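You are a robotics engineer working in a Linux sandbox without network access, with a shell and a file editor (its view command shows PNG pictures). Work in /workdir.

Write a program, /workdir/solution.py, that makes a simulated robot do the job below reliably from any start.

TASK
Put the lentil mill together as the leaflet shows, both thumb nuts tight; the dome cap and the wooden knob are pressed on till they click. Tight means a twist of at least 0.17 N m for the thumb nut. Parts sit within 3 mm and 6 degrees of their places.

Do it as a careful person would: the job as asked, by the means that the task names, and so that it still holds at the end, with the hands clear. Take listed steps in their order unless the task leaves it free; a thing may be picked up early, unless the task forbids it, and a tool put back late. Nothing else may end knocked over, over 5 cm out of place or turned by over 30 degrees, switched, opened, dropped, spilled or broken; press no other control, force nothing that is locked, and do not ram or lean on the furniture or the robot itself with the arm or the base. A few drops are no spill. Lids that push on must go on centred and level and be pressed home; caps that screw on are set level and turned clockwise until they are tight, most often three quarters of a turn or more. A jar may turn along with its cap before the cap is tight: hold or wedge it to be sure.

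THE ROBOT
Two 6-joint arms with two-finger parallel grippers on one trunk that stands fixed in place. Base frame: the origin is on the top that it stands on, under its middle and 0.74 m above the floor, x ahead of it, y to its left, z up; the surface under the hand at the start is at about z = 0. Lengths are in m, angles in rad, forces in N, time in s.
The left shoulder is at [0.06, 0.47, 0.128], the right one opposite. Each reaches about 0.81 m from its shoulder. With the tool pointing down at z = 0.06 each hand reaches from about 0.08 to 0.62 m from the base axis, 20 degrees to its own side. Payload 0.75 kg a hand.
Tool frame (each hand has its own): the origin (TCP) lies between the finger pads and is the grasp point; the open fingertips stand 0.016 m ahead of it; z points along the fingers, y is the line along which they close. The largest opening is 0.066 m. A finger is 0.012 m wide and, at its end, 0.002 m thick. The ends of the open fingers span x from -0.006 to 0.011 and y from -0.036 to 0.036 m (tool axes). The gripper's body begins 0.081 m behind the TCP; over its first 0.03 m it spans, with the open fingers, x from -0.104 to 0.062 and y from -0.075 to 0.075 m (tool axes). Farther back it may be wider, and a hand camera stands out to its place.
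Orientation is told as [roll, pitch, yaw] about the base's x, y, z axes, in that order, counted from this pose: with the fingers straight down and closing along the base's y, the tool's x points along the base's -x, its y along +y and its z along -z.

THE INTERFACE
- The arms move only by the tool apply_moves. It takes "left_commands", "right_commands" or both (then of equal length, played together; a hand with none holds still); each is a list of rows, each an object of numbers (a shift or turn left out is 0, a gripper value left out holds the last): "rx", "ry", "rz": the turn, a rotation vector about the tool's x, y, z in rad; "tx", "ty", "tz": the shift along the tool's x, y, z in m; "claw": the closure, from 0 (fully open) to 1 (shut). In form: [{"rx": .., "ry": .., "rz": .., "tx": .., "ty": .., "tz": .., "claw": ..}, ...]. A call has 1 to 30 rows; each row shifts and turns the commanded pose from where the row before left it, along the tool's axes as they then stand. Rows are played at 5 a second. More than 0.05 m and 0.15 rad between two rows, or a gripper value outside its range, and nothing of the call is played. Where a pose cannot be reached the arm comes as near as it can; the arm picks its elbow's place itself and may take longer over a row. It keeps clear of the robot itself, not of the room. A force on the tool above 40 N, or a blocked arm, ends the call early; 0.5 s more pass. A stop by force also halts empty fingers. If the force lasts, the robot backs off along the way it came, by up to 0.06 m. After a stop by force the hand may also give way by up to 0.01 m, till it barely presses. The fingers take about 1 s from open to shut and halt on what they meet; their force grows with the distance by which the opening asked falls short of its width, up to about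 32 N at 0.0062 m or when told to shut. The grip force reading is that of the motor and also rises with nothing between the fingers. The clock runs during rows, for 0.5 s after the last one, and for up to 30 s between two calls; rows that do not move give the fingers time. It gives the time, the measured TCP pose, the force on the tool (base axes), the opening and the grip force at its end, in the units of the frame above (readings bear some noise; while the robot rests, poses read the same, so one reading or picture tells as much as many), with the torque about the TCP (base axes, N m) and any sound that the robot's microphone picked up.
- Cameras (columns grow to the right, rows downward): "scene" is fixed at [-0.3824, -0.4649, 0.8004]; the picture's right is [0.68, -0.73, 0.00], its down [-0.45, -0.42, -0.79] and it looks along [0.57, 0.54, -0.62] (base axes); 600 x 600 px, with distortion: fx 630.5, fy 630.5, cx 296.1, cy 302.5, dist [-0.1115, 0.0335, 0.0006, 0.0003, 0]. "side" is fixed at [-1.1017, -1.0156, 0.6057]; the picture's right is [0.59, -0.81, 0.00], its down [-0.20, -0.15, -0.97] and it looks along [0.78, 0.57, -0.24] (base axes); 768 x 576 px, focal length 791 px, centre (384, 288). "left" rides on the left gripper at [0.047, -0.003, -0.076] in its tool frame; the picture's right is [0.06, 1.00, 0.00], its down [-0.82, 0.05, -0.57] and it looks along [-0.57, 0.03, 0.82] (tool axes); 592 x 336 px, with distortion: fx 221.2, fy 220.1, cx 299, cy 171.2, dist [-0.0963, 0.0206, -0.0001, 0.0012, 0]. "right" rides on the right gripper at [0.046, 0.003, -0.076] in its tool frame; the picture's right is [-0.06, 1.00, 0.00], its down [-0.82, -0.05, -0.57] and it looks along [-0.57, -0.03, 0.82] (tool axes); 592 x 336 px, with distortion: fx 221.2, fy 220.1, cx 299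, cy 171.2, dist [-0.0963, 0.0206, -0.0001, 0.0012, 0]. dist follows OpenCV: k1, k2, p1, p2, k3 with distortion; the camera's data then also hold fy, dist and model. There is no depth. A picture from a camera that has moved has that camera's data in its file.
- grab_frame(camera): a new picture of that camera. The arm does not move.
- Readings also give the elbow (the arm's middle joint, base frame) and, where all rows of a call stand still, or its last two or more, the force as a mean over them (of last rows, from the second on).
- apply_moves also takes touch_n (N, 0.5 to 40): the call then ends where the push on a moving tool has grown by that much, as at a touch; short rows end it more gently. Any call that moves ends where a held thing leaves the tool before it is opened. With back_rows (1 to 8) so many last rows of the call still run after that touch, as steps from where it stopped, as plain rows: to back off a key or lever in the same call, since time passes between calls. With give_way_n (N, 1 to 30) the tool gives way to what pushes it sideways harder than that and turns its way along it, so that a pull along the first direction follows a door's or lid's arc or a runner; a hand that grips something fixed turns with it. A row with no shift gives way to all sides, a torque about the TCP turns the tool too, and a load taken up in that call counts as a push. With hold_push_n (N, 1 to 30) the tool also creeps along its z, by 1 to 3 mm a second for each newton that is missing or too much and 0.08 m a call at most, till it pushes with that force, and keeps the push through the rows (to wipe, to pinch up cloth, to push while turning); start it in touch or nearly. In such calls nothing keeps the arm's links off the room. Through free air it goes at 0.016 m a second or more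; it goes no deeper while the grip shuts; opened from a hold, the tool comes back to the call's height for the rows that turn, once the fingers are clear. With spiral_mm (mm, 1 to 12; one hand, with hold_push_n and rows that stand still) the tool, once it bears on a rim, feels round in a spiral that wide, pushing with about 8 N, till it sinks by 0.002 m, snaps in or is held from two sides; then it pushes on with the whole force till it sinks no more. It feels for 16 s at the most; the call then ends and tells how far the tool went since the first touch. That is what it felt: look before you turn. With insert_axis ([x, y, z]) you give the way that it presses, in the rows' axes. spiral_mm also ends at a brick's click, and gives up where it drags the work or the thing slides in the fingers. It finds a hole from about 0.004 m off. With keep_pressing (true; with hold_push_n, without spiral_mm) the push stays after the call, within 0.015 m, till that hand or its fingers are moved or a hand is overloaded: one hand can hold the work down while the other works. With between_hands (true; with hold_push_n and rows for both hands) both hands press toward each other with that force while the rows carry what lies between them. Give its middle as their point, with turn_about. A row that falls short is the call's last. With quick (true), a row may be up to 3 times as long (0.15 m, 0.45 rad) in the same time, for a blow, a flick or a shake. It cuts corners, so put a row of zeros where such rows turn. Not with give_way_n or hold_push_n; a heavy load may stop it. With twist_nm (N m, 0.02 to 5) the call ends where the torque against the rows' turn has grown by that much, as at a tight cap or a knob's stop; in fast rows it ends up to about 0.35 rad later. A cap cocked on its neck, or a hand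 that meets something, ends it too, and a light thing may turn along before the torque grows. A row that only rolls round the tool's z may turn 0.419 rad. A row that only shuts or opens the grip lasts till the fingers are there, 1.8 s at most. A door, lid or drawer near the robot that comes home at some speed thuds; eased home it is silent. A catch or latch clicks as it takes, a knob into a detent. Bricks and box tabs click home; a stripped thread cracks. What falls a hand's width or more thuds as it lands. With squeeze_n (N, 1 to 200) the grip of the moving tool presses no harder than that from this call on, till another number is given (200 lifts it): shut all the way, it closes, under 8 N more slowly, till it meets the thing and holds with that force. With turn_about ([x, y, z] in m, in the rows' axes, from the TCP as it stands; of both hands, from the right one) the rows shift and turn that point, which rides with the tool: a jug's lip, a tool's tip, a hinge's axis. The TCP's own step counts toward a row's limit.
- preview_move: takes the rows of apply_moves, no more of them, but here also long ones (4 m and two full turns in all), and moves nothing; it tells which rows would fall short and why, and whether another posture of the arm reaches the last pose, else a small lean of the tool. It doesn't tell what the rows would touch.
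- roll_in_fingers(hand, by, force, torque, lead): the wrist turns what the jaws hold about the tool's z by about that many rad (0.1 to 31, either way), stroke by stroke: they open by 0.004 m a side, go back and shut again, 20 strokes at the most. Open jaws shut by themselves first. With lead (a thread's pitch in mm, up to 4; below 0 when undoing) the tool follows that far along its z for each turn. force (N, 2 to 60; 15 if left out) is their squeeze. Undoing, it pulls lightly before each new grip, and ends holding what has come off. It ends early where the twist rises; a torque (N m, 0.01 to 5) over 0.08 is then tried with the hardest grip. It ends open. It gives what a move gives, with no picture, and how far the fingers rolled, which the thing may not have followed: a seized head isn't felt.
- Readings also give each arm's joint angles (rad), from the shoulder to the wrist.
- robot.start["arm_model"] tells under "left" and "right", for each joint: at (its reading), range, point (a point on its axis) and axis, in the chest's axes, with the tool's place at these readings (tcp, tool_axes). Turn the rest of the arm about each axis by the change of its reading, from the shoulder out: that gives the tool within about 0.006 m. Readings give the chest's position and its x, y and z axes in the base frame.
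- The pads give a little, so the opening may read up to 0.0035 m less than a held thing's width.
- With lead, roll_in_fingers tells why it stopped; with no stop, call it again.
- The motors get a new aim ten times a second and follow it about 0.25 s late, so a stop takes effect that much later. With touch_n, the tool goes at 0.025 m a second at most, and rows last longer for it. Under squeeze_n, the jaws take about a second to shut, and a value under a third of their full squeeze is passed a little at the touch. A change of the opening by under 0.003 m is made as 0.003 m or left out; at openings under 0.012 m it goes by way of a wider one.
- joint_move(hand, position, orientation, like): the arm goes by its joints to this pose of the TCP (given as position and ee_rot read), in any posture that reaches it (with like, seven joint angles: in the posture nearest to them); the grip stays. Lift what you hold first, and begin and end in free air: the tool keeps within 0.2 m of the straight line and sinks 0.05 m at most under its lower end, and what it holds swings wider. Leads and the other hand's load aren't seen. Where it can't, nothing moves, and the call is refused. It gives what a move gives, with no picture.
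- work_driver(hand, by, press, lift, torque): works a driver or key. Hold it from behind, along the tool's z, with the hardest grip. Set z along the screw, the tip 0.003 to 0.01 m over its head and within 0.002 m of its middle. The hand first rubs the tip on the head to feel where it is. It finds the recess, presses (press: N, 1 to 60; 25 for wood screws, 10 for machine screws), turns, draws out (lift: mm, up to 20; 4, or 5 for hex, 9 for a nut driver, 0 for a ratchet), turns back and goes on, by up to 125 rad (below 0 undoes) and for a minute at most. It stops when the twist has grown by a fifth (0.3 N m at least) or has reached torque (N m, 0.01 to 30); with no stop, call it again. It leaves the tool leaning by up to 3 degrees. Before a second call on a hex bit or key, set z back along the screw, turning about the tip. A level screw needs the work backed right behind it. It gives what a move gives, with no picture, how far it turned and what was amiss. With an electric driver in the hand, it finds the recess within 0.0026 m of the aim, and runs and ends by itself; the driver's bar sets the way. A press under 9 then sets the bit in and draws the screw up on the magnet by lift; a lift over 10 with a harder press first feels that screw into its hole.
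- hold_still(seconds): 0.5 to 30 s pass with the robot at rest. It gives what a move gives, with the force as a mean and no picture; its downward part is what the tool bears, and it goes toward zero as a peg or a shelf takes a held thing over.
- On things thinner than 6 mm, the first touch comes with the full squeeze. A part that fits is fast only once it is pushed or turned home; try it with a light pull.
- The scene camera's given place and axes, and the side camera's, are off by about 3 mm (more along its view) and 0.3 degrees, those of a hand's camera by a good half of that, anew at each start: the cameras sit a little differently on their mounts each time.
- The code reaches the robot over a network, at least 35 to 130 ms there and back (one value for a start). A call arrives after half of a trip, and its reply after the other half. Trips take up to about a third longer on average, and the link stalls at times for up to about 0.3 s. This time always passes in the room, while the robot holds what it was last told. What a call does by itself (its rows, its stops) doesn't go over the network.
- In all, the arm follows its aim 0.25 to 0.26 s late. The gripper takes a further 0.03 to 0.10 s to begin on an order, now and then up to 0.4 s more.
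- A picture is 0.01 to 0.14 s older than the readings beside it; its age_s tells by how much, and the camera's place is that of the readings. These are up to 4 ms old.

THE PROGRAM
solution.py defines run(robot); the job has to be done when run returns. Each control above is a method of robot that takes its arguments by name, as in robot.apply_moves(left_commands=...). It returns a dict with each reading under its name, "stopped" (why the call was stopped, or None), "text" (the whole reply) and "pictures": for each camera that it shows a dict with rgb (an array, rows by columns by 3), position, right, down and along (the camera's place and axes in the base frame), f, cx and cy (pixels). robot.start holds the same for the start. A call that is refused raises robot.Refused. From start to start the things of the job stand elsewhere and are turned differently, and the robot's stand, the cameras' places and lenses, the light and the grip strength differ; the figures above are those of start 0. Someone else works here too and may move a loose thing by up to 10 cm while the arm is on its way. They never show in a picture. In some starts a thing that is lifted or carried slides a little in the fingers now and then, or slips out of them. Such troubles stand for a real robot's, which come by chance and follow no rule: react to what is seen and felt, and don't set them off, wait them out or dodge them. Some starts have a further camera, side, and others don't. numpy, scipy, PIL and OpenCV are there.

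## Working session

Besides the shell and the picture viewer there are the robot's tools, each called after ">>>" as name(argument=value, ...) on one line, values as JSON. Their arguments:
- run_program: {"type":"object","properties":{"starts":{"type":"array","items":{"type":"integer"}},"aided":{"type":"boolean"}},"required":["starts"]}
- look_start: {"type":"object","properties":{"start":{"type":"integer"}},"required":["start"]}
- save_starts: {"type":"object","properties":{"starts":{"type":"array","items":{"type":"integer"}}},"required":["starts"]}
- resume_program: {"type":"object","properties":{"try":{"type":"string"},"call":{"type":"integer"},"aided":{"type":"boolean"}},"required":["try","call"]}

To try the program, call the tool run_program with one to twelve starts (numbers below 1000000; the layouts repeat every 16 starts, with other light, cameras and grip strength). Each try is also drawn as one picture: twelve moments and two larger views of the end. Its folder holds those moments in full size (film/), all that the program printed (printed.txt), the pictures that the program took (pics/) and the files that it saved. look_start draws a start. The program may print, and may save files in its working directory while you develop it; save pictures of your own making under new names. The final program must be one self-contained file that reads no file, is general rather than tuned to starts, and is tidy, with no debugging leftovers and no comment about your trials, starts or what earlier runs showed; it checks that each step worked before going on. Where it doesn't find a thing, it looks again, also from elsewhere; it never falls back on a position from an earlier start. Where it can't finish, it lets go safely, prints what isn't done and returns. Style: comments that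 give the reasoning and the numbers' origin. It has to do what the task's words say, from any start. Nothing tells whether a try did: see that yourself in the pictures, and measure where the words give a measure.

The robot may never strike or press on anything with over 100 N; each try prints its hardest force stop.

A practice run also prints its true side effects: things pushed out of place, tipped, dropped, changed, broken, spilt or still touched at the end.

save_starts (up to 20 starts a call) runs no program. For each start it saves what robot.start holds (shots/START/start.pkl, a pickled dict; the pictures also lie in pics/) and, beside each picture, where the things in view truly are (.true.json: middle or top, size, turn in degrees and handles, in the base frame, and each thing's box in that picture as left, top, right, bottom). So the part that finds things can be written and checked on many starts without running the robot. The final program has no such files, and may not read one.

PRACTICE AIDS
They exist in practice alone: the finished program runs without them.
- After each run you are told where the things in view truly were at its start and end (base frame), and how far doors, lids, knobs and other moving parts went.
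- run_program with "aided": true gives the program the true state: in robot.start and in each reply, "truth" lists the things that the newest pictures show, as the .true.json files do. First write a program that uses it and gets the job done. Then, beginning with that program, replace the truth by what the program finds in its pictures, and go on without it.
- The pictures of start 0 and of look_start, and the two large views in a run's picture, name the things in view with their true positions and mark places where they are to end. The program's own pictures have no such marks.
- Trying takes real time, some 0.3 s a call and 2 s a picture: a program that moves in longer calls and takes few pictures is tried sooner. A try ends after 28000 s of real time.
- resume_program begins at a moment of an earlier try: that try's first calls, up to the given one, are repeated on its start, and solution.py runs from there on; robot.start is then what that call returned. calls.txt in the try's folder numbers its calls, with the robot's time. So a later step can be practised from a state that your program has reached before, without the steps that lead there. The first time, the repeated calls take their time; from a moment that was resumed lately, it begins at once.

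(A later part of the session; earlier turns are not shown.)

```bash
cd /workdir && sed -n '70,400p' src/a_geom.py; sed -n '1,/^class Hold/p' src/b_models.py; sed -n '/^STEPS/,$p' src/b_models.py
```

```text
def wrap(angle, period=2 * np.pi):
    return (angle + period / 2) % period - period / 2


def unit(v):
    v = np.asarray(v, float)
    return v / (np.linalg.norm(v, axis=-1, keepdims=True) + 1e-12)


# ----------------------------------------------------------------------------
# Shapes: each gives points on its visible edges and tells what it hides.
# They are written in mm and kept in m.
# ----------------------------------------------------------------------------

def line_points(a, b, pitch):
    a, b = np.array(a, float), np.array(b, float)
    n = max(1, int(np.linalg.norm(b - a) / pitch + 0.37))
    s = (np.arange(n)[:, None] + 0.5) / n
    return (a + s * (b - a)) * MM, np.tile(unit(b - a), (n, 1))


class Wire:
    """Edges that hide nothing: the rim of a hole, a label."""

    def __init__(self, points, closed=True, pitch=1.5):
        ends = list(points[1:]) + ([points[0]] if closed else [])
        pieces = [line_points(a, b, pitch) for a, b in zip(points, ends)]
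        self.points, self.tangents = (np.vstack(x) for x in zip(*pieces))

    def edges(self, eye):
        return self.points, self.tangents

    def hides(self, points, eye):
        return np.zeros(len(points), bool)


class Block(Wire):
    """A box from corner low to corner high.

    skip names faces (as '-z') whose edges do not show. What lies within bore
    of the z axis stands in a well, and is not hidden by the box.
    """

    def __init__(self, low, high, pitch=3.0, skip=(), bore=0.0):
        self.low, self.high, self.bore = np.array(low) * MM, np.array(high) * MM, bore * MM
        pieces = []
        for k in range(3):
            i, j = (k + 1) % 3, (k + 2) % 3
            for si, sj in ((0, 0), (0, 1), (1, 0), (1, 1)):
                if '-+'[si] + 'xyz'[i] in skip or '-+'[sj] + 'xyz'[j] in skip:
                    continue
                a = np.zeros(3)
                a[i], a[j], a[k] = (low, high)[si][i], (low, high)[sj][j], low[k]
                b = a.copy()
                b[k] = high[k]
                pieces.append(line_points(a, b, pitch))
        pieces.append((np.zeros((0, 3)), np.zeros((0, 3))))
        self.points, self.tangents = (np.vstack(x) for x in zip(*pieces))

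    def hides(self, points, eye):
        ray = eye - points + 1e-12
        a, b = (self.low + 0.1 * MM - points) / ray, (self.high - 0.1 * MM - points) / ray
        enter, leave = np.minimum(a, b).max(1), np.maximum(a, b).min(1)
        return (leave > np.maximum(enter, 0)) & (enter < 1) & (np.hypot(*points.T[:2]) >= self.bore)


class Lathe:
    """A body of revolution about z from a profile of (radius, z) corners.

    rims lists the corners that always show as circles (all, if None); the others
    show only as outlines. slot cuts away |y| < slot. place moves the whole body.
    """

    def __init__(self, profile, rims=None, pitch=1.5, slot=0.0, place=None):
        profile = np.array(profile, float)
        self.slot, self.place = slot * MM, np.eye(4) if place is None else place
        points, tangents, faces = [np.zeros((0, 3))], [np.zeros((0, 3))], [np.zeros((0, 2, 3))]
        for i, (r, z) in enumerate(profile):
            sharp = rims is None or i in rims
            if r > 0 and (sharp or 0 < i < len(profile) - 1):
                n = max(12, 4 * int(np.pi * r / pitch / 2 + 0.37))
                a = (np.arange(n) + 0.5) * 2 * np.pi / n
                a = a[np.abs(r * np.sin(a)) >= slot]
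                points.append(np.c_[r * np.cos(a), r * np.sin(a), z + 0 * a] * MM)
                tangents.append(np.c_[-np.sin(a), np.cos(a), 0 * a])
                # The normals of the two faces that meet there; opposed ones make it show from everywhere.
                slopes = [(1, 0), (-1, 0)] if sharp else np.diff(profile[i - 1:i + 2], axis=0)
                faces.append(np.stack([np.c_[dz * np.cos(a), dz * np.sin(a), -dr + 0 * a] for dr, dz in slopes], 1))
        self.points, self.tangents, self.faces = np.vstack(points), np.vstack(tangents), np.vstack(faces)
        self.a, self.b = profile[:-1] * MM, profile[1:] * MM
        # Outline points ride on the walls that rise; each has its radius, height and slope.
        walls = [np.zeros((0, 3))]
        for a, b in zip(profile[:-1], profile[1:]):
            if b[1] - a[1] > 0.2:
                n = max(1, int(np.linalg.norm(b - a) / pitch + 0.37))
                s = (np.arange(n)[:, None] + 0.5) / n
                walls.append(np.c_[(a + s * (b - a)) * MM, np.full(n, (b[0] - a[0]) / (b[1] - a[1]))])
        self.walls = np.vstack(walls)

    def edges(self, eye):
        eye = apply(inverse(self.place), eye)
        r, z, slope = self.walls.T
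        cosine = (r + slope * (eye[2] - z)) / (np.hypot(eye[0], eye[1]) + 1e-9)
        facing = np.einsum('nij,nj->ni', self.faces, eye - self.points)
        points, tangents = [self.points], [self.tangents * (facing.prod(1) <= 0)[:, None]]
        for side in (-1, 1):
            a = np.arctan2(eye[1], eye[0]) + side * np.arccos(np.clip(cosine, -1, 1))
            # A wall seen from within its cone has no outline: such points go onto the axis with no tangent.
            real = (np.abs(cosine) < 1)[:, None]
            points.append(np.c_[r * np.cos(a), r * np.sin(a), z] * np.where(real, 1, [0, 0, 1]))
            tangents.append(unit(np.c_[slope * np.cos(a), slope * np.sin(a), 1 + 0 * a]) * real)
        return apply(self.place, np.vstack(points)), np.vstack(tangents) @ self.place[:3, :3].T

    def hides(self, points, eye):
        back = inverse(self.place)
        points = apply(back, points)
        ray = unit(apply(back, eye) - points)
        x, y, z = points.T[:, :, None]
        dx, dy, dz = ray.T[:, :, None]
        (r0, z0), (r1, z1) = self.a.T, self.b.T
        flat = np.abs(z1 - z0) < 1e-7
        slope = (r1 - r0) / np.where(flat, 1, z1 - z0)
        radius = r0 + slope * (z - z0)
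        A = dx * dx + dy * dy - (slope * dz) ** 2 + 1e-12
        B = x * dx + y * dy - radius * slope * dz
        square = B * B - A * (x * x + y * y - radius * radius)
        root = np.sqrt(np.maximum(square, 0))
        hidden = np.zeros(len(points), bool)
        for s in ((-B - root) / A, (-B + root) / A):
            s = np.where(flat, (z0 - z) / (dz + 1e-12), s)
            rr, zz = np.hypot(x + s * dx, y + s * dy), z + s * dz
            on = np.where(flat, (rr - r0) * (rr - r1) < 0, (square > 0) & ((zz - z0) * (zz - z1) < 0))
            hidden |= (on & (s > 0.4 * MM) & (np.abs(y + s * dy) >= self.slot)).any(1)
        return hidden


class Plate(Wire):
    """A flat bar along x, from bar[0] to bar[1] and bar[2] to either side, with discs (x, radius) on it."""

    def __init__(self, bar, discs, low, high, pitch=1.5, bore=0.0):
        self.bar, self.discs, self.bore = np.array(bar) * MM, np.array(discs) * MM, bore * MM
        self.low, self.high = low * MM, high * MM
        shapes = [Wire([(bar[i], side * bar[2], z) for i, side in ((0, -1), (1, -1), (1, 1), (0, 1))], pitch=pitch)
                  for z in (low, high)]
        for x, radius in discs:
            shapes.append(Lathe([(radius, low), (radius, high)], pitch=pitch))
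            shapes[-1].points += (x * MM, 0, 0)
        self.points, self.tangents = np.vstack([s.points for s in shapes]), np.vstack([s.tangents for s in shapes])

    def covers(self, points, margin):
        x, y = points[..., 0], points[..., 1]
        inside = (x > self.bar[0] + margin) & (x < self.bar[1] - margin) & (np.abs(y) < self.bar[2] - margin)
        for centre, radius in self.discs:
            inside |= np.hypot(x - centre, y) < radius - margin
        return inside

    def edges(self, eye):
        return self.points, self.tangents * ~self.covers(self.points, 0.05 * MM)[:, None]

    def hides(self, points, eye):
        ray = eye - points
        levels = np.linspace(self.low, self.high, 5)[1:, None]
        s = (levels - points[:, 2]) / (ray[:, 2] + 1e-12)
        crossed = (self.covers(points + s[..., None] * ray, 0.05 * MM) & (s > 1e-4) & (s < 1)).any(0)
        return crossed & (np.hypot(*points.T[:2]) >= self.bore)


class Model:
    """A rigid thing made of shapes."""

    def __init__(self, *shapes):
        self.shapes = shapes

    def edges(self, eye):
        return tuple(np.vstack(x) for x in zip(*(s.edges(eye) for s in self.shapes)))

    def hides(self, points, eye):
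        hidden = np.zeros(len(points), bool)
        for shape in self.shapes:
            hidden[~hidden] = shape.hides(points[~hidden], eye)
        return hidden

    def cloud(self):
        """Points some 4 mm apart on all edges and outlines, to keep the hands clear of."""
        points = np.vstack([self.edges(np.array(eye, float))[0] for eye in ((9, 0, 0), (0, 9, 0), (6, 6, 0), (6, -6, 0))])
        return points[np.unique(np.round(points / (4 * MM)), axis=0, return_index=True)[1]]


def square(half, z):
    return [(half, half, z), (-half, half, z), (-half, -half, z), (half, -half, z)]


def lattice(x, y, z, pitch=0.012):
    """Points that fill a box; each of x, y, z is a value or a (low, high) pair, in m."""
    spans = [np.linspace(np.min(s), np.max(s), 1 + int(np.ceil(np.ptp(s) / pitch))) for s in (x, y, z)]
    return np.stack(np.meshgrid(*spans), -1).reshape(-1, 3)


# ----------------------------------------------------------------------------
# The mill and its parts, in mm as measured in close pictures. Each frame has z
# up from the thing's foot. The mill's x runs from the drawer's side to the
# back, its y along the two studs.
# ----------------------------------------------------------------------------

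PLINTH = 8.0           # also the floor of the drawer's opening
DECK = 66.0            # top of the wooden body
FRONT = -52.0
STUD_Y = 70.0
POST_TOP = DECK + 20   # the hopper's ears lie here
STUD_TOP = DECK + 34.8
BEARING = DECK - 10    # the spindle's shoulder stands here
BLOCK_TOP = 17.0       # and here in its wooden block
CRANK_LENGTH = 64.0


def mill_model():
    shapes = [
        Block((FRONT, -85, PLINTH), (-FRONT, 85, DECK), skip=('-z',), bore=20),
        Block((-61.5, -97.3, 0), (61.5, 97.3, PLINTH), skip=('+z',), pitch=6),
        Lathe([(41.9, DECK), (17.8, DECK), (17.8, DECK - 20)], rims=[0, 1], pitch=2.5),
        Lathe([(33, DECK), (33, DECK + 8), (26, DECK + 8), (26, DECK)], rims=[1, 2], slot=5, pitch=2.5),
        Lathe([(9, BEARING), (5.3, BEARING)]),
        Wire([(FRONT - 0.3, y, DECK + z) for y, z in ((22.2, -16.4), (22.2, -3.9), (-22.2, -3.9), (-22.2, -16.4))],
             pitch=2.5),
        Wire([(FRONT, y, z) for y, z in ((31, PLINTH), (31, 41.8), (-31, 41.8), (-31, PLINTH))], False, 2.5)]
    for side in (-1, 1):
        shapes.append(Lathe([(10.8, DECK), (8.8, DECK + 4), (8.9, POST_TOP + 0.2), (3, POST_TOP + 0.2), (3, STUD_TOP),
                             (0, STUD_TOP)], rims=[0, 2, 4], place=frame((0, side * STUD_Y * MM, 0))))
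        shapes += [Wire([(end * 32.6, side * 5, DECK + 8), (end * 25.6, side * 5, DECK + 8)], False)
                   for end in (-1, 1)]
    return Model(*shapes)


def drawer_model():
    """Origin behind the front plate, whose rounded top seems 1.7 mm lower than it is; x runs toward the back."""
    return Model(
        Block((0, -28, 0), (88.4, -24, 32), skip=('+y', '-x', '+x')),
        Block((0, 24, 0), (88.4, 28, 32), skip=('-y', '-x', '+x')),
        Block((84.2, -28, 0), (88.4, 28, 32), skip=('-x',)),
        *[Wire([(4, -24, z), (84.2, -24, z), (84.2, 24, z), (4, 24, z)], pitch=3) for z in (4, 32)],
        Block((-6, -32.5, 0), (-0.2, 32.5, 35.3)),
        Lathe([(4.5, 6), (4.5, 11.3), (8.4, 15.3), (8.4, 20.5), (4.2, 22.6), (0, 22.6)], rims=[2],
              place=frame((0, 0, 18.8 * MM), turn((0, -np.pi / 2, 0)))))


def spindle_model():
    """Origin under its shoulder."""
    return Model(
        Lathe([(0, -12), (5, -12), (5, 0), (8, 0), (8, 10), (0, 10)], rims=[1, 3, 4], pitch=1),
        Block((-5, -5, 10), (5, 5, 25.9), 1),
        Lathe([(5, 25.9), (5, 76.3), (0, 76.3)], rims=[1]),
        Block((-3.5, -3.5, 76.3), (3.5, 3.5, 86.7), 1),
        Lathe([(2.3, 88.2), (2.3, 95.5), (1.8, 96), (0, 96)], rims=[0, 2], pitch=0.8))


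def hopper_model():
    """The ears lie along x, the hub's two spokes along y."""
    ears = (-STUD_Y, STUD_Y)
    return Model(
        Lathe([(22.5, 3.5), (22.2, 12), (36.1, 36), (33.9, 36), (19.5, 12), (18.9, 3.5), (18.9, 0)],
              rims=[0, 2, 3, 5], pitch=2),
        Plate((*ears, 8.9), [(-STUD_Y, 12.1), (0, 27), (STUD_Y, 12.1)], 0, 3.5, 2, bore=19.4),
        Lathe([(9.6, 26.2), (9.6, 36), (5.4, 36), (5.4, 26.2)], rims=[0, 1, 2]),
        *[Lathe([(3.35, 3.5), (3.35, 0)], rims=[0], place=frame((x * MM, 0, 0))) for x in ears],
        *[Block((-2.5, y, 31), (2.5, y + 20.4, 34.5), 2, skip=('-y', '+y')) for y in (-30, 9.6)])


def ring_model():
    """The lugs lie along x."""
    return Model(Lathe([(23.9, 0), (23.9, 19.9), (18.9, 19.9), (15.7, 0), (23.9, 0)], rims=range(4)),
                 Block((23.9, -4, 0), (31, 4, 6.8), 1.2, skip=('-x',)),
                 Block((-31, -4, 0), (-23.9, 4, 6.8), 1.2, skip=('+x',)))


def crank_model():
    """Origin in the square hole; x runs toward the pin."""
    return Model(Plate((0, CRANK_LENGTH, 5.5), [(0, 10.5), (CRANK_LENGTH, 8.9)], 6, 11.5),
                 Lathe([(0, 0), (10.5, 0), (10.5, 11.4)], rims=[1]),
                 Wire(square(3.72, 0), pitch=1), Wire(square(3.72, 11.5), pitch=1),
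                 Lathe([(3.4, 0), (3.4, 11.5), (3.4, 24), (2.3, 25), (0, 25)], rims=[0, 1, 3], pitch=1,
                       place=frame((CRANK_LENGTH * MM, 0, 0))))


def dome(height):
    return Lathe([(3, 0), (8.6, 0), (8.5, 8.6), (8, 10.4), (6.8, 12.8), (3.8, 14.5), (0, 15)], rims=[0, 1], pitch=0.7,
                 place=frame(height * MM * UP))


def knob_body(x, z):
    return Lathe([(4.3, 0), (8.2, 0), (10.2, 6.4), (13.1, 14.7), (13.4, 21.6), (12, 23.7), (8, 29.2), (0, 29.2)],
                 rims=[0, 1, 6], pitch=1, place=frame((x * MM, 0, z * MM)))


MILL = mill_model()
MILL_BOX = Block((-58, -92, 0), (58, 92, DECK + 8))
LEAFLET_SIZE = (154, 211, 261)   # a board that leans back; its upper corner from the middle of its lower edge
LEAFLET = Model(Wire(np.array(LEAFLET_SIZE) * [(0, -1, 0), (0, 1, 0), (1, 1, 1), (1, -1, 1)], pitch=6))
BLOCK = Model(Lathe([(27, -BLOCK_TOP), (27, 0), (0, 0)], rims=[0, 1], pitch=2))


# Leans of the hand about its closing axis, in the order tried: upright is best, leaning reaches farther.
LEANS = (0.0, -0.1, 0.1, -0.2, 0.2, -0.35, 0.35, -0.5, 0.5, -0.65, -0.8)


class Hold:
STEPS = [(DRAWER, seat(FRONT, 0, PLINTH)),
         (SPINDLE, seat(0, 0, BEARING)),
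         (CONE, seat(0, 0, DECK)),
         (RING, seat(0, 0, DECK)),
         (HOPPER, seat(0, 0, POST_TOP, np.pi / 2)),
         (NUT, seat(0, STUD_Y, POST_TOP + 3.5)),
         (NUT, seat(0, -STUD_Y, POST_TOP + 3.5)),
         (COLLAR, seat(0, 0, POST_TOP + 36)),
         (CRANK, seat(0, 0, BEARING + 76.7, -np.pi / 2)),
         (CAP, seat(0, 0, BEARING + 88)),
         (KNOB, seat(0, -CRANK_LENGTH - 1.2, BEARING + 85.2, -np.pi / 2))]

# For each part: how high over its seat it must arrive to clear what it goes onto, and the heights
# over its seat at which it meets a close fit (mm).
WAYS_IN = {SPINDLE: (32, (12,)),
           CONE: (86, (78, 66.3, 16)),
           RING: (86, (8,)),
           HOPPER: (66, (31.8, 20.1, 14.8)),
           NUT: (11.3, (11.3,)),
           COLLAR: (30, (22, 10.3)),
           CRANK: (19.7, (11.7,)),
           CAP: (8, (8,)),
           KNOB: (13.3, (13.3,))}
```

```bash
cd /workdir && cat src/d_kin.py src/e_rig.py; ls src; cat src/*.py | grep -v '# DEV$' | awk 'length>120' | wc -l;  cat src/*.py | grep -v '# DEV$' | awk '{print length}' | sort -n | tail -3
```

```text
# ----------------------------------------------------------------------------
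# Arm kinematics
# ----------------------------------------------------------------------------

HAND_DOWN = np.diag([-1.0, 1.0, -1.0])
JOINTS = [0, 1, 3, 4, 5, 6]  # the readings list a seventh, fixed joint


def hand_axes(yaw=0.0, pitch=0.0, roll=0.0):
    return turn((0, 0, yaw)) @ turn((0, pitch, 0)) @ turn((roll, 0, 0)) @ HAND_DOWN


class Chain:
    """Forward and inverse kinematics from the robot's own arm model."""

    def __init__(self, start, side):
        model = start['arm_model'][side]
        chest = frame(start['chest position'], np.array(start['chest axes'], float).T)
        self.at = np.array(model['at'], float)[JOINTS]
        self.range = np.array(model['range'], float)[JOINTS]
        self.axes = unit(np.array(model['axis'], float)[JOINTS]) @ chest[:3, :3].T
        self.pivots = apply(chest, np.array(model['point'], float)[JOINTS])
        u, _, v = np.linalg.svd(np.array(model['tool_axes'], float).T)
        self.tool = chest @ frame(model['tcp'], u @ v)
        self.shoulder = self.pivots[1]
        self.senses = np.where([1, 0, 0, 1, 0, 1], np.sign(self.axes[0, 2]), 1)   # the arms mirror each other

    def links(self, q):
        """The tool's pose, and each joint's axis and pivot."""
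        R, p = np.eye(3), np.zeros(3)
        axes, pivots = np.empty((6, 3)), np.empty((6, 3))
        for i in range(6):
            axes[i], pivots[i] = R @ self.axes[i], R @ self.pivots[i] + p
            R = R @ turn(self.axes[i] * (q[i] - self.at[i]))
            p = pivots[i] - R @ self.pivots[i]
        return frame(p, R) @ self.tool, axes, pivots

    def forward(self, q):
        return self.links(q)[0]

    def jacobian(self, q):
        T, axes, pivots = self.links(q)
        return T, np.vstack([np.cross(axes, T[:3, 3] - pivots).T, axes.T])

    def outline(self, goal, wrist=1):
        """Joint angles for the pose goal in closed form, elbow up and the wrist bent down (1) or up (-1), or None.

        The lengths are those of the arm model: the elbow lies 0.3 m up and 0.0595 m ahead of the
        shoulder, the wrist 0.3 m from the elbow and the TCP 0.1997 m from the wrist.
        """
        upper, bend, fore = np.hypot(0.3, 0.0595), np.arctan2(0.0595, 0.3), 0.3
        x, y, z = goal[:3, 3] - 0.1997 * goal[:3, 2] - self.shoulder
        cosine = (x * x + y * y + z * z - upper ** 2 - fore ** 2) / (2 * upper * fore)
        if abs(cosine) >= 1:
            return None
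        bearing, fold = np.arctan2(y, x), np.arccos(cosine)
        shoulder = np.arctan2(np.hypot(x, y), z) - np.arctan2(fore * np.sin(fold), upper + fore * cosine) - bend
        M = turn((0, -shoulder - fold - bend, 0)) @ turn((0, 0, -bearing)) @ goal[:3, :3]
        return self.senses * np.array([bearing, shoulder, fold + bend, np.arctan2(*(wrist * M[1::-1, 2])),
                                       wrist * np.arccos(np.clip(M[2, 2], -1, 1)),
                                       np.arctan2(wrist * M[2, 1], -wrist * M[2, 0])])

    def solve(self, goal, q):
        """Joint angles near q for the pose goal, or None."""
        q = np.array(q, float)
        for _ in range(40):
            T, J = self.jacobian(q)
            error = gap(goal, T)
            if np.abs(error).max() < 2e-6:
                return q
            step = np.linalg.solve(J.T @ J + 1e-6 * np.eye(6), J.T @ error)
            q += step * min(1.0, 0.4 / np.abs(step).max())
        return None


def read_pose(reply, side):
    roll, pitch, yaw = reply[side + '_ee_rot']
    return frame(reply[side + '_position'], hand_axes(yaw, pitch, roll))


def read_joints(reply, side):
    return np.array(reply[side + '_joint angles'], float)[JOINTS]

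# ----------------------------------------------------------------------------
# Calibration: the mill is screwed down, so it serves as the yardstick for the
# joints' zero errors, their sag and the seat of each hand's camera.
# ----------------------------------------------------------------------------

SIDES = ('left', 'right')


class Rig:
    """True poses from joint readings, and the mill's pose, refined with each sight of the mill."""

    # Per arm: 6 zero errors (told as 2 to 6 degrees in all), sag of shoulder, elbow
    # and wrist (rad per N m), the camera's shift and turn. Then the mill's x, y, z, yaw.
    ARM_SPREAD = np.r_[np.radians([1.5, 1, 1, 3, 1.5, 3]), 0.001, 0.002, 0.01, [2 * MM] * 3, np.radians([0.2] * 3)]
    SPREAD = np.r_[ARM_SPREAD, ARM_SPREAD, 0.006, 0.006, 0.0003, 0.01]

    def __init__(self, start):
        self.chains = {side: Chain(start, side) for side in SIDES}
        self.mounts = {side: inverse(self.chains[side].tool) @ Shot(start['pictures'][side]).pose for side in SIDES}
        self.x = np.zeros(len(self.SPREAD))
        self.mill_guess = None
        self.sights = []

    def errors(self, side):
        return self.x[15 * SIDES.index(side):][:15]

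    @property
    def mill(self):
        return nudge(self.mill_guess, np.r_[self.x[30:33], 0, 0, self.x[33]])

    def sag_rows(self, side, q):
        """Each joint's turn per unit of the three sags, under the weights of a light arm's links."""
        T, axes, pivots = self.chains[side].links(q)
        centres = [(pivots[1] + pivots[2]) / 2, (pivots[2] + pivots[4]) / 2, 0.6 * pivots[4] + 0.4 * T[:3, 3]]
        rows = np.zeros((6, 3))
        for joint, link in ((1, 0), (2, 1), (3, 2), (4, 2)):
            lever = (np.array(centres[link:]) - pivots[joint]).sum(0)
            rows[joint, link] = 7.0 * (lever[0] * axes[joint][1] - lever[1] * axes[joint][0])
        return rows

    def offsets(self, side, q):
        errors = self.errors(side)
        return errors[:6] + self.sag_rows(side, q) @ errors[6:9]

    def tool(self, side, q):
        return self.chains[side].forward(q + self.offsets(side, q))

    def mount(self, side):
        return nudge(self.mounts[side], self.errors(side)[9:])

    def place(self, shot):
        """Gives a hand camera's shot its true pose by the present calibration."""
        shot.tool = self.tool(shot.side, shot.q)
        shot.pose = shot.tool @ self.mount(shot.side)
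        shot.mask_fingers(inverse(self.mount(shot.side)), shot.opening)

    def learn(self, sight):
        shot = sight.shot
        # A single posture strays from the model by about 0.15 mm and 0.05 degrees.
        stray = np.diag(np.r_[[0.15 * MM] * 3, np.radians([0.05] * 3)] ** 2)
        info = np.linalg.solve(np.eye(6) + sight.info @ stray, sight.info)
        self.sights.append((shot.side, shot.q, self.sag_rows(shot.side, shot.q), sight.pose, info))
        for rounds in range(4 if len(self.sights) < 12 else 2):
            H, g = np.diag(self.SPREAD ** -2.0), -self.x / self.SPREAD ** 2
            for side, q, sag, seen, info in self.sights:
                miss, J = self.compare(side, q, sag, seen)
                weight = 1 / (1 + miss @ info @ miss / 30) if rounds else 1 / (1 + miss @ info @ miss / 30) ** 0.5
                H += weight * J.T @ info @ J
                g += weight * J.T @ info @ miss
            self.x += np.linalg.solve(H, g)

    def compare(self, side, q, sag, seen):
        """The mill as seen less the mill as expected (camera's frame), and how the latter moves with x."""
        errors, mill = self.errors(side), self.mill
        tool, axes, pivots = self.chains[side].links(q + errors[:6] + sag @ errors[6:9])
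        camera = tool @ self.mount(side)
        origin, R = mill[:3, 3], tool[:3, :3]
        joints = np.vstack([np.cross(axes, origin - pivots).T, axes.T])
        J = np.zeros((6, len(self.x)))
        J[:, 15 * SIDES.index(side):][:, :15] = -np.hstack([
            joints, joints @ sag, np.vstack([R, 0 * R]), np.vstack([np.cross(R.T, origin - camera[:3, 3]).T, R])])
        J[[0, 1, 2, 5], [30, 31, 32, 33]] = 1
        return gap(seen, inverse(camera) @ mill), np.kron(np.eye(2), camera[:3, :3].T) @ J
a_geom.py
b_models.py
c_vision.py
d_kin.py
e_rig.py
f_arm.py
g_plan.py
h_find.py
i_hand.py
j_job.py
k_steps.py
19
124
124
125
```

```bash
cd /workdir && ls && cat build.sh && wc -l src/*.py
```

```text
bias.py
big.py
build.sh
d1.py
d2.py
d3.py
d4.py
dev.py
dev.txt
devlog.py
dm.py
dm2.py
dm3.py
dr.py
droop.py
dt.py
e0.py
e1.py
e2.py
e3.py
e4.py
e5.py
e6.py
e7.py
e8.py
e9.py
ed.py
embed.py
fake.py
fing1.py
fr1.py
fr2.py
k_fit.py
kin0.py
lib0.py
lib1.py
lib2.py
m_fit.py
m_fit2.py
m_try.py
mill_all.py
mill_xy.py
mv.py
noise.py
nuts.py
off.py
old
p1.py
p2.py
p3.py
p4.py
p5.py
p6.py
p7.py
p8.py
p9.py
pics
pm.py
q1.py
q2.py
q3.py
q4.py
q5.py
q6.py
q7.py
q8.py
r1.py
rep.py
rs.py
runs
rv.py
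rw.py
shots
show.sh
sim.py
sim2.py
sim3.py
sl.py
sl2.py
sl3.py
solution.py
src
start0
t1.py
t10.py
t11.py
t12.py
t2.py
t3.py
t4.py
t5.py
t6.py
t7.py
t8.py
t9.py
tab.py
tail1.py
tail2.py
tail_drop.py
tmp
v1.py
v2.py
vw.py
#!/bin/sh
cat src/[a-y]_*.py devlog.py $1 > solution.py
   266 src/a_geom.py
   230 src/b_models.py
   291 src/c_vision.py
    83 src/d_kin.py
    84 src/e_rig.py
   256 src/f_arm.py
   242 src/g_plan.py
   456 src/h_find.py
   314 src/i_hand.py
   440 src/j_job.py
   214 src/k_steps.py
  2876 total
```

```bash
cd /workdir && head -60 src/a_geom.py && grep -n "# DEV" src/*.py | wc -l && awk 'length>120 && !/# DEV/ {print FILENAME": "FNR": "length}' src/*.py
```

```text
from collections import namedtuple
from contextlib import suppress
from copy import copy
from itertools import product

import cv2
import numpy as np
from scipy.spatial import ConvexHull, cKDTree
from scipy.spatial.transform import Rotation

MM = 0.001
UP = np.array([0.0, 0.0, 1.0])
FULL_OPENING = 0.066


# ----------------------------------------------------------------------------
# Poses: 4 x 4 matrices, lengths in m
# ----------------------------------------------------------------------------

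def turn(vector):
    return cv2.Rodrigues(np.asarray(vector, float).reshape(3, 1))[0]


def turn_vector(R):
    sine = np.array([R[2, 1] - R[1, 2], R[0, 2] - R[2, 0], R[1, 0] - R[0, 1]]) / 2
    size, cosine = np.sqrt(sine @ sine), (np.trace(R) - 1) / 2
    return sine * np.arctan2(size, cosine) / (size + 1e-300) if cosine > -0.9 else Rotation.from_matrix(R).as_rotvec()


def frame(position=(0, 0, 0), R=None, yaw=0.0):
    T = np.eye(4)
    T[:3, :3] = turn([0, 0, yaw]) if R is None else R
    T[:3, 3] = position
    return T


def inverse(T):
    return frame(-T[:3, :3].T @ T[:3, 3], T[:3, :3].T)


def apply(T, points):
    return np.asarray(points) @ T[:3, :3].T + T[:3, 3]


def nudge(T, step):
    """T shifted by step[:3] and turned about its own origin by step[3:], in the parent's axes."""
    return frame(T[:3, 3] + step[:3], turn(step[3:6]) @ T[:3, :3])


def lifted(pose, height):
    return nudge(pose, np.r_[0, 0, height, 0, 0, 0])


def gap(A, B):
    """The step for which nudge(B, step) is A."""
    return np.r_[A[:3, 3] - B[:3, 3], turn_vector(A[:3, :3] @ B[:3, :3].T)]


def yaw_of(T):
    return np.arctan2(T[1, 0] - T[0, 1], T[0, 0] + T[1, 1])
48
src/a_geom.py: 255: 122
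src/c_vision.py: 143: 122
src/f_arm.py: 27: 122
src/f_arm.py: 66: 124
src/f_arm.py: 213: 124
src/g_plan.py: 60: 121
src/g_plan.py: 66: 121
src/h_find.py: 113: 121
src/h_find.py: 315: 122
src/h_find.py: 323: 123
src/h_find.py: 341: 122
src/h_find.py: 348: 122
src/i_hand.py: 102: 125
src/i_hand.py: 115: 121
src/i_hand.py: 120: 121
src/i_hand.py: 294: 121
src/j_job.py: 110: 124
src/j_job.py: 256: 123
src/k_steps.py: 27: 123
```

```bash
cd /workdir && cat > tmp/long.py <<'EOF'
import glob
for f in sorted(glob.glob('src/*.py')):
    L=open(f).read().split('\n')
    for i,l in enumerate(L):
        if len(l)>120 and '# DEV' not in l:
            print(f'--- {f}:{i+1}')
            print('\n'.join(L[max(0,i-1):i+2]))
EOF
python3 tmp/long.py; grep -n "# DEV" src/*.py | cut -c1-170
```

```text
--- src/a_geom.py:255
        """Points some 4 mm apart on all edges and outlines, to keep the hands clear of."""
        points = np.vstack([self.edges(np.array(eye, float))[0] for eye in ((9, 0, 0), (0, 9, 0), (6, 6, 0), (6, -6, 0))])
        return points[np.unique(np.round(points / (4 * MM)), axis=0, return_index=True)[1]]
--- src/c_vision.py:143
    def agreement(self, seen):
        """How well the points lie on like-directed edges, for each row of seen: places for them in the camera's frame."""
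        nx, ny = self.normals.T
--- src/f_arm.py:27
        self.note(robot.start)
        self.held = self.hold = self.grip = None   # the part in the fingers, how it is held, its pose in the tool's frame
        self.trim = self.droop(self.q)   # what the aim needs beyond the friction, learnt on the spot
--- src/f_arm.py:66
        # It would meet the robot's body turned inward by over 1.345, or with the elbow folded to 2.6.
        good = q[0] < 1.335 - margin and 0.3 + 3 * margin < q[2] < 2.56 - margin and abs(q[3]) < 1.7 and wrist * q[4] > 0.15
        return q if good and (q > low + 0.01 + margin).all() and (q < high - 0.01 - margin).all() else None
--- src/f_arm.py:213
    def ease(self, rise):
        """Raises the tool from a push, when its aim is unsure by 10 mm: in small steps, till the readings show the rise."""
        goal, step = self.pose[2, 3] + rise, np.array([0, 0.0025 / self.chain.jacobian(self.q)[1][2, 1], 0, 0, 0, 0])
--- src/g_plan.py:60
def grips_for(kind, holds, before=UP, after=UP):
    """The grips, easiest first, for a part whose direction before points up when it is taken, and after when it is left.

--- src/g_plan.py:66
    for hold in dict.fromkeys([*holds, *[hold.snug for hold in holds]]):
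        floors = [(UP, hold.floor) if up[2] > 0.95 else (up, (kind.cloud @ up).min() + 2 * MM) for up in (before, after)]
        for spin in hold.spins:
--- src/h_find.py:113
                       self.screens(shot), 1, WIDE) for shot in shots]
        steps = [gap(sight.place, self.leaflet) for sight in sights if sight and sight.score > 0.55 and sight.count > 50]
        log('leaflet', len(steps), np.array(steps).reshape(-1, 6)[:, 0] * 1e3)  # DEV
--- src/h_find.py:315
            # Its squares may lie any way up.
            sight = seek(shot, model, [sight.place @ frame(yaw=t) for t in half_turn(6) / 2], info, 1, others, 3) or sight
        if sight and kind is CAP and guesses[0][2, 2] < -0.9 and not shows_hole(shot, sight.pose):
--- src/h_find.py:323
        clouds = [apply(self.rig.mill, MILL_CLOUD), POST] + [part.cloud for part in self.those('perched', 'fitted')]
        clouds += [arm.chain.shoulder * (1, 1, 0) + lattice((-0.1, 0.1), (-0.1, 0.1), (0, 0.07), 0.2) for arm in self.arms]
        if self.leaflet is not None:
--- src/h_find.py:341
        for sign, view, least in tries:
            peaks = view.leaning_peaks(*sign.outline, 4) if sign.yaws is None else view.peaks(*sign.outline, sign.yaws, 3)
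            for peak, *spot, yaw in peaks:
--- src/h_find.py:348
                    sight = self.sight_on_table(shot, sign.kind, guesses, 0.004, 4)
                    if sight and sight.score > 0.3 and self.off_leaflet(apply(sight.place, sign.kind.cloud)).mean() > 0.8:
                        leads.append(Lead(sign.kind, sign.kind.grounded(sight.place, guesses[0]), sign, spot, peak))
--- src/i_hand.py:102
                for arm in self.bench.arms:
                    best = self.carry(arm, start, grips, [frame(spot) @ pose for pose in poses], self.on_table, onward, best)
        return best
--- src/i_hand.py:115
    def shift(self, shunned=None):
        """The easiest plan to set the part where it can be taken on from; a fallen one is tipped if that can be done."""
        start, spots = self.part.place, self.bench.spots(self.part)
--- src/i_hand.py:120
        nearest = sorted(spots, key=lambda spot: np.linalg.norm(spot - start[:3, 3]))[:1]
        plan = NO_PLAN if stands(start) else self.to_table(start, next_ups(self.kind, start[2, :3]), spots[:8] + nearest)
        return plan if plan.strain < 4 else easiest(plan, self.to_table(start, [start[2, :3]], spots, self.onward))
--- src/i_hand.py:294
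        tool = lifted(place, -0.002) @ inverse(arm.grip)
        if arm.rough(tool, 0.0) is None:   # it has turned in the fingers, and there is no reach left to make up for that
            tool = lifted(arm.pose, -part.kind.foot(arm.pose @ arm.grip) - 0.002)
--- src/j_job.py:110
                raise Trouble('the %s does not go on' % kind.name)
        level = min(apply(inverse(place) @ arm.pose @ arm.grip, point)[2] - point[2] for point in (0 * UP, kind.hold.point))
        if level > 0.001:
--- src/j_job.py:256
    def run_down(self, arm, free):
        """One stroke of the wrist: quick for the free rad that are sure to be left, then slow. Tells if it was stopped."""
        clockwise = arm.chain.senses[5]
--- src/k_steps.py:27
        coming = [apply(self.rig.mill @ other.seat, other.kind.cloud) for other in self.parts[:self.parts.index(part)]]
        grips = [grip for grip in grips_for(part.kind, part.kind.holds[:1], *[part.place[2, :3]] * 2) if grip.strain < 0.7]

src/f_arm.py:99:            log_move(self, path[first:first + 30], width)  # DEV
src/f_arm.py:169:            log('   arrive', miss * 1e3, gap(goal, self.pose)[3:] * 1e3)  # DEV
src/f_arm.py:197:            log('   settle', attempt, miss * 1e3)  # DEV
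src/f_arm.py:232:        log('   felt', brief(self).split('left tool went')[-1])  # DEV
src/f_arm.py:251:        shot.truth = note_truth(reply)  # DEV
src/g_plan.py:216:        log('   tight route', best[0] * 1e3)  # DEV
src/h_find.py:40:            keep(shot, 'room')  # DEV
src/h_find.py:46:                log('room mill', sight and (sight.score, sight.count, sight.place[:3, 3] * 1e3))  # DEV
src/h_find.py:52:                log('room leaflet', sight and (sight.score, sight.count, sight.place[:3, 3] * 1e3))  # DEV
src/h_find.py:70:        log_sight('mill', None, sight, shot, sight and gap(sight.place, self.rig.mill) * 1e3)  # DEV
src/h_find.py:81:            log('   no look', str(trouble))  # DEV
src/h_find.py:114:        log('leaflet', len(steps), np.array(steps).reshape(-1, 6)[:, 0] * 1e3)  # DEV
src/h_find.py:185:                log('   tour', arm.side, tool[:2, 3] * 1e3, gains[index], weights.sum())  # DEV
src/h_find.py:438:            log('   search', len(shots), [p.kind.name for p in self.those('missing')], [(d.kind.name, int(d.score * 100), int(d.weight * 100), int(d.pla
src/h_find.py:447:                log_found(chosen, shots)  # DEV
src/h_find.py:450:                keep(shot, 'tour')  # DEV
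src/i_hand.py:161:        log_sight('loose', part, sight, shot)  # DEV
src/i_hand.py:173:        log('   rests', [(int(lead.place[2, 2] * 100), int(lead.score * 100), int(lead.evidence)) for lead in leads])  # DEV
src/i_hand.py:185:        log('   turned', sights[0].score, best.score, best.count)  # DEV
src/i_hand.py:222:                log('   SLID', sight.score, len(way))  # DEV
src/i_hand.py:226:        log_sight('held', arm.held, sight, shot, gap(mount @ sight.pose, arm.grip) * 1e3)  # DEV
src/i_hand.py:236:            log('   opening', arm.opening * 1e3, hold.width * 1e3, arm.reply[arm.side + '_finger_force'])  # DEV
src/i_hand.py:303:        log('   set down', gap(place, arm.pose @ arm.grip) * 1e3)  # DEV
src/j_job.py:31:        log_sight('aim', None, mill, shot, gap(mill.place, self.rig.mill) * 1e3)  # DEV
src/j_job.py:68:            log('   wiggle', attempt, gap(arm.pose @ arm.grip, place) * 1e3, arm.force)  # DEV
src/j_job.py:83:        log('   over', gap(arm.pose @ arm.grip, place) * 1e3)  # DEV
src/j_job.py:85:        log('   dipped', gap(arm.pose @ arm.grip, place) * 1e3, arm.force, sound(arm))  # DEV
src/j_job.py:96:        log('   sunk', level * 1e3, gap(arm.pose @ arm.grip, place) * 1e3, arm.force, sound(arm))  # DEV
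src/j_job.py:134:        log('   on ledge', gap(arm.pose @ arm.grip, place) * 1e3, arm.force)  # DEV
src/j_job.py:155:        log_sight('loose', part, sight, shot)  # DEV
src/j_job.py:167:        log('   home', out * 1e3)  # DEV
src/j_job.py:217:            log('   fed', at * 1e3, steer * 1e3, arm.force)  # DEV
src/j_job.py:248:        log('   regrip', friction, arm.miss(tool, (0, 0, 0.012)) * 1e3, gap(tool, arm.pose)[3:] * 1e3)  # DEV
src/j_job.py:275:        log('   tighten', friction, ' '.join('%.2f' % t for t in twists), brief(arm))  # DEV
src/j_job.py:302:                log('   rolled', left, arm.twist, arm.force, arm.opening * 1e3, seated)  # DEV
src/j_job.py:324:        log_sight('crank', crank, sight, shot, sight and gap(sight.place, mill @ crank.seat @ CRANK_SAG) * 1e3)  # DEV
src/j_job.py:370:            log('   pressed', push, gap(arm.pose @ arm.grip, place) * 1e3, arm.force, arm.heard)  # DEV
src/j_job.py:384:        log('   knob on', self.height(arm, place) * 1e3, sight and (apply(sight.place, PIN_TOP)[2] - (arm.pose @ arm.grip)[2, 3]) * 1e3)  # DEV
src/j_job.py:408:            log_sight('loose', knob, sight, shot, sight and gap(sight.place, knob.place) * 1e3)  # DEV
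src/j_job.py:427:                log('   pinched', arm.opening * 1e3, swing * 1e3, arm.heard)  # DEV
src/k_steps.py:15:        log('  shift', part.kind.name, plan.arm.side, plan.hold.point * 1e3, plan.hold.width, plan.hold.jaws, plan.strain, plan.place[:2, 3] * 1e3)  # D
src/k_steps.py:64:        log('  plan', part.kind.name, plan.strain, [np.degrees(Rotation.from_matrix((p @ plan.grip)[:3, :3] @ HAND_DOWN).as_euler('xyz'))[1:] for p in (
src/k_steps.py:97:        log_sight('loose', part, sight, shot, sight and gap(sight.place, place) * 1e3)  # DEV
src/k_steps.py:135:                    log('   DROPPED', part.kind.name, part.place[:3, 3] * 1e3)  # DEV
src/k_steps.py:169:        log_rig(self)  # DEV
src/k_steps.py:178:            log_round(self, part, rounds[part], troubled)  # DEV
src/k_steps.py:186:                log('TROUBLE', str(trouble)[:200], [f'{f.name}:{f.lineno}' for f in traceback.extract_tb(trouble.__traceback__)][1:])  # DEV
src/k_steps.py:204:    robot = Counted(robot)  # DEV
```

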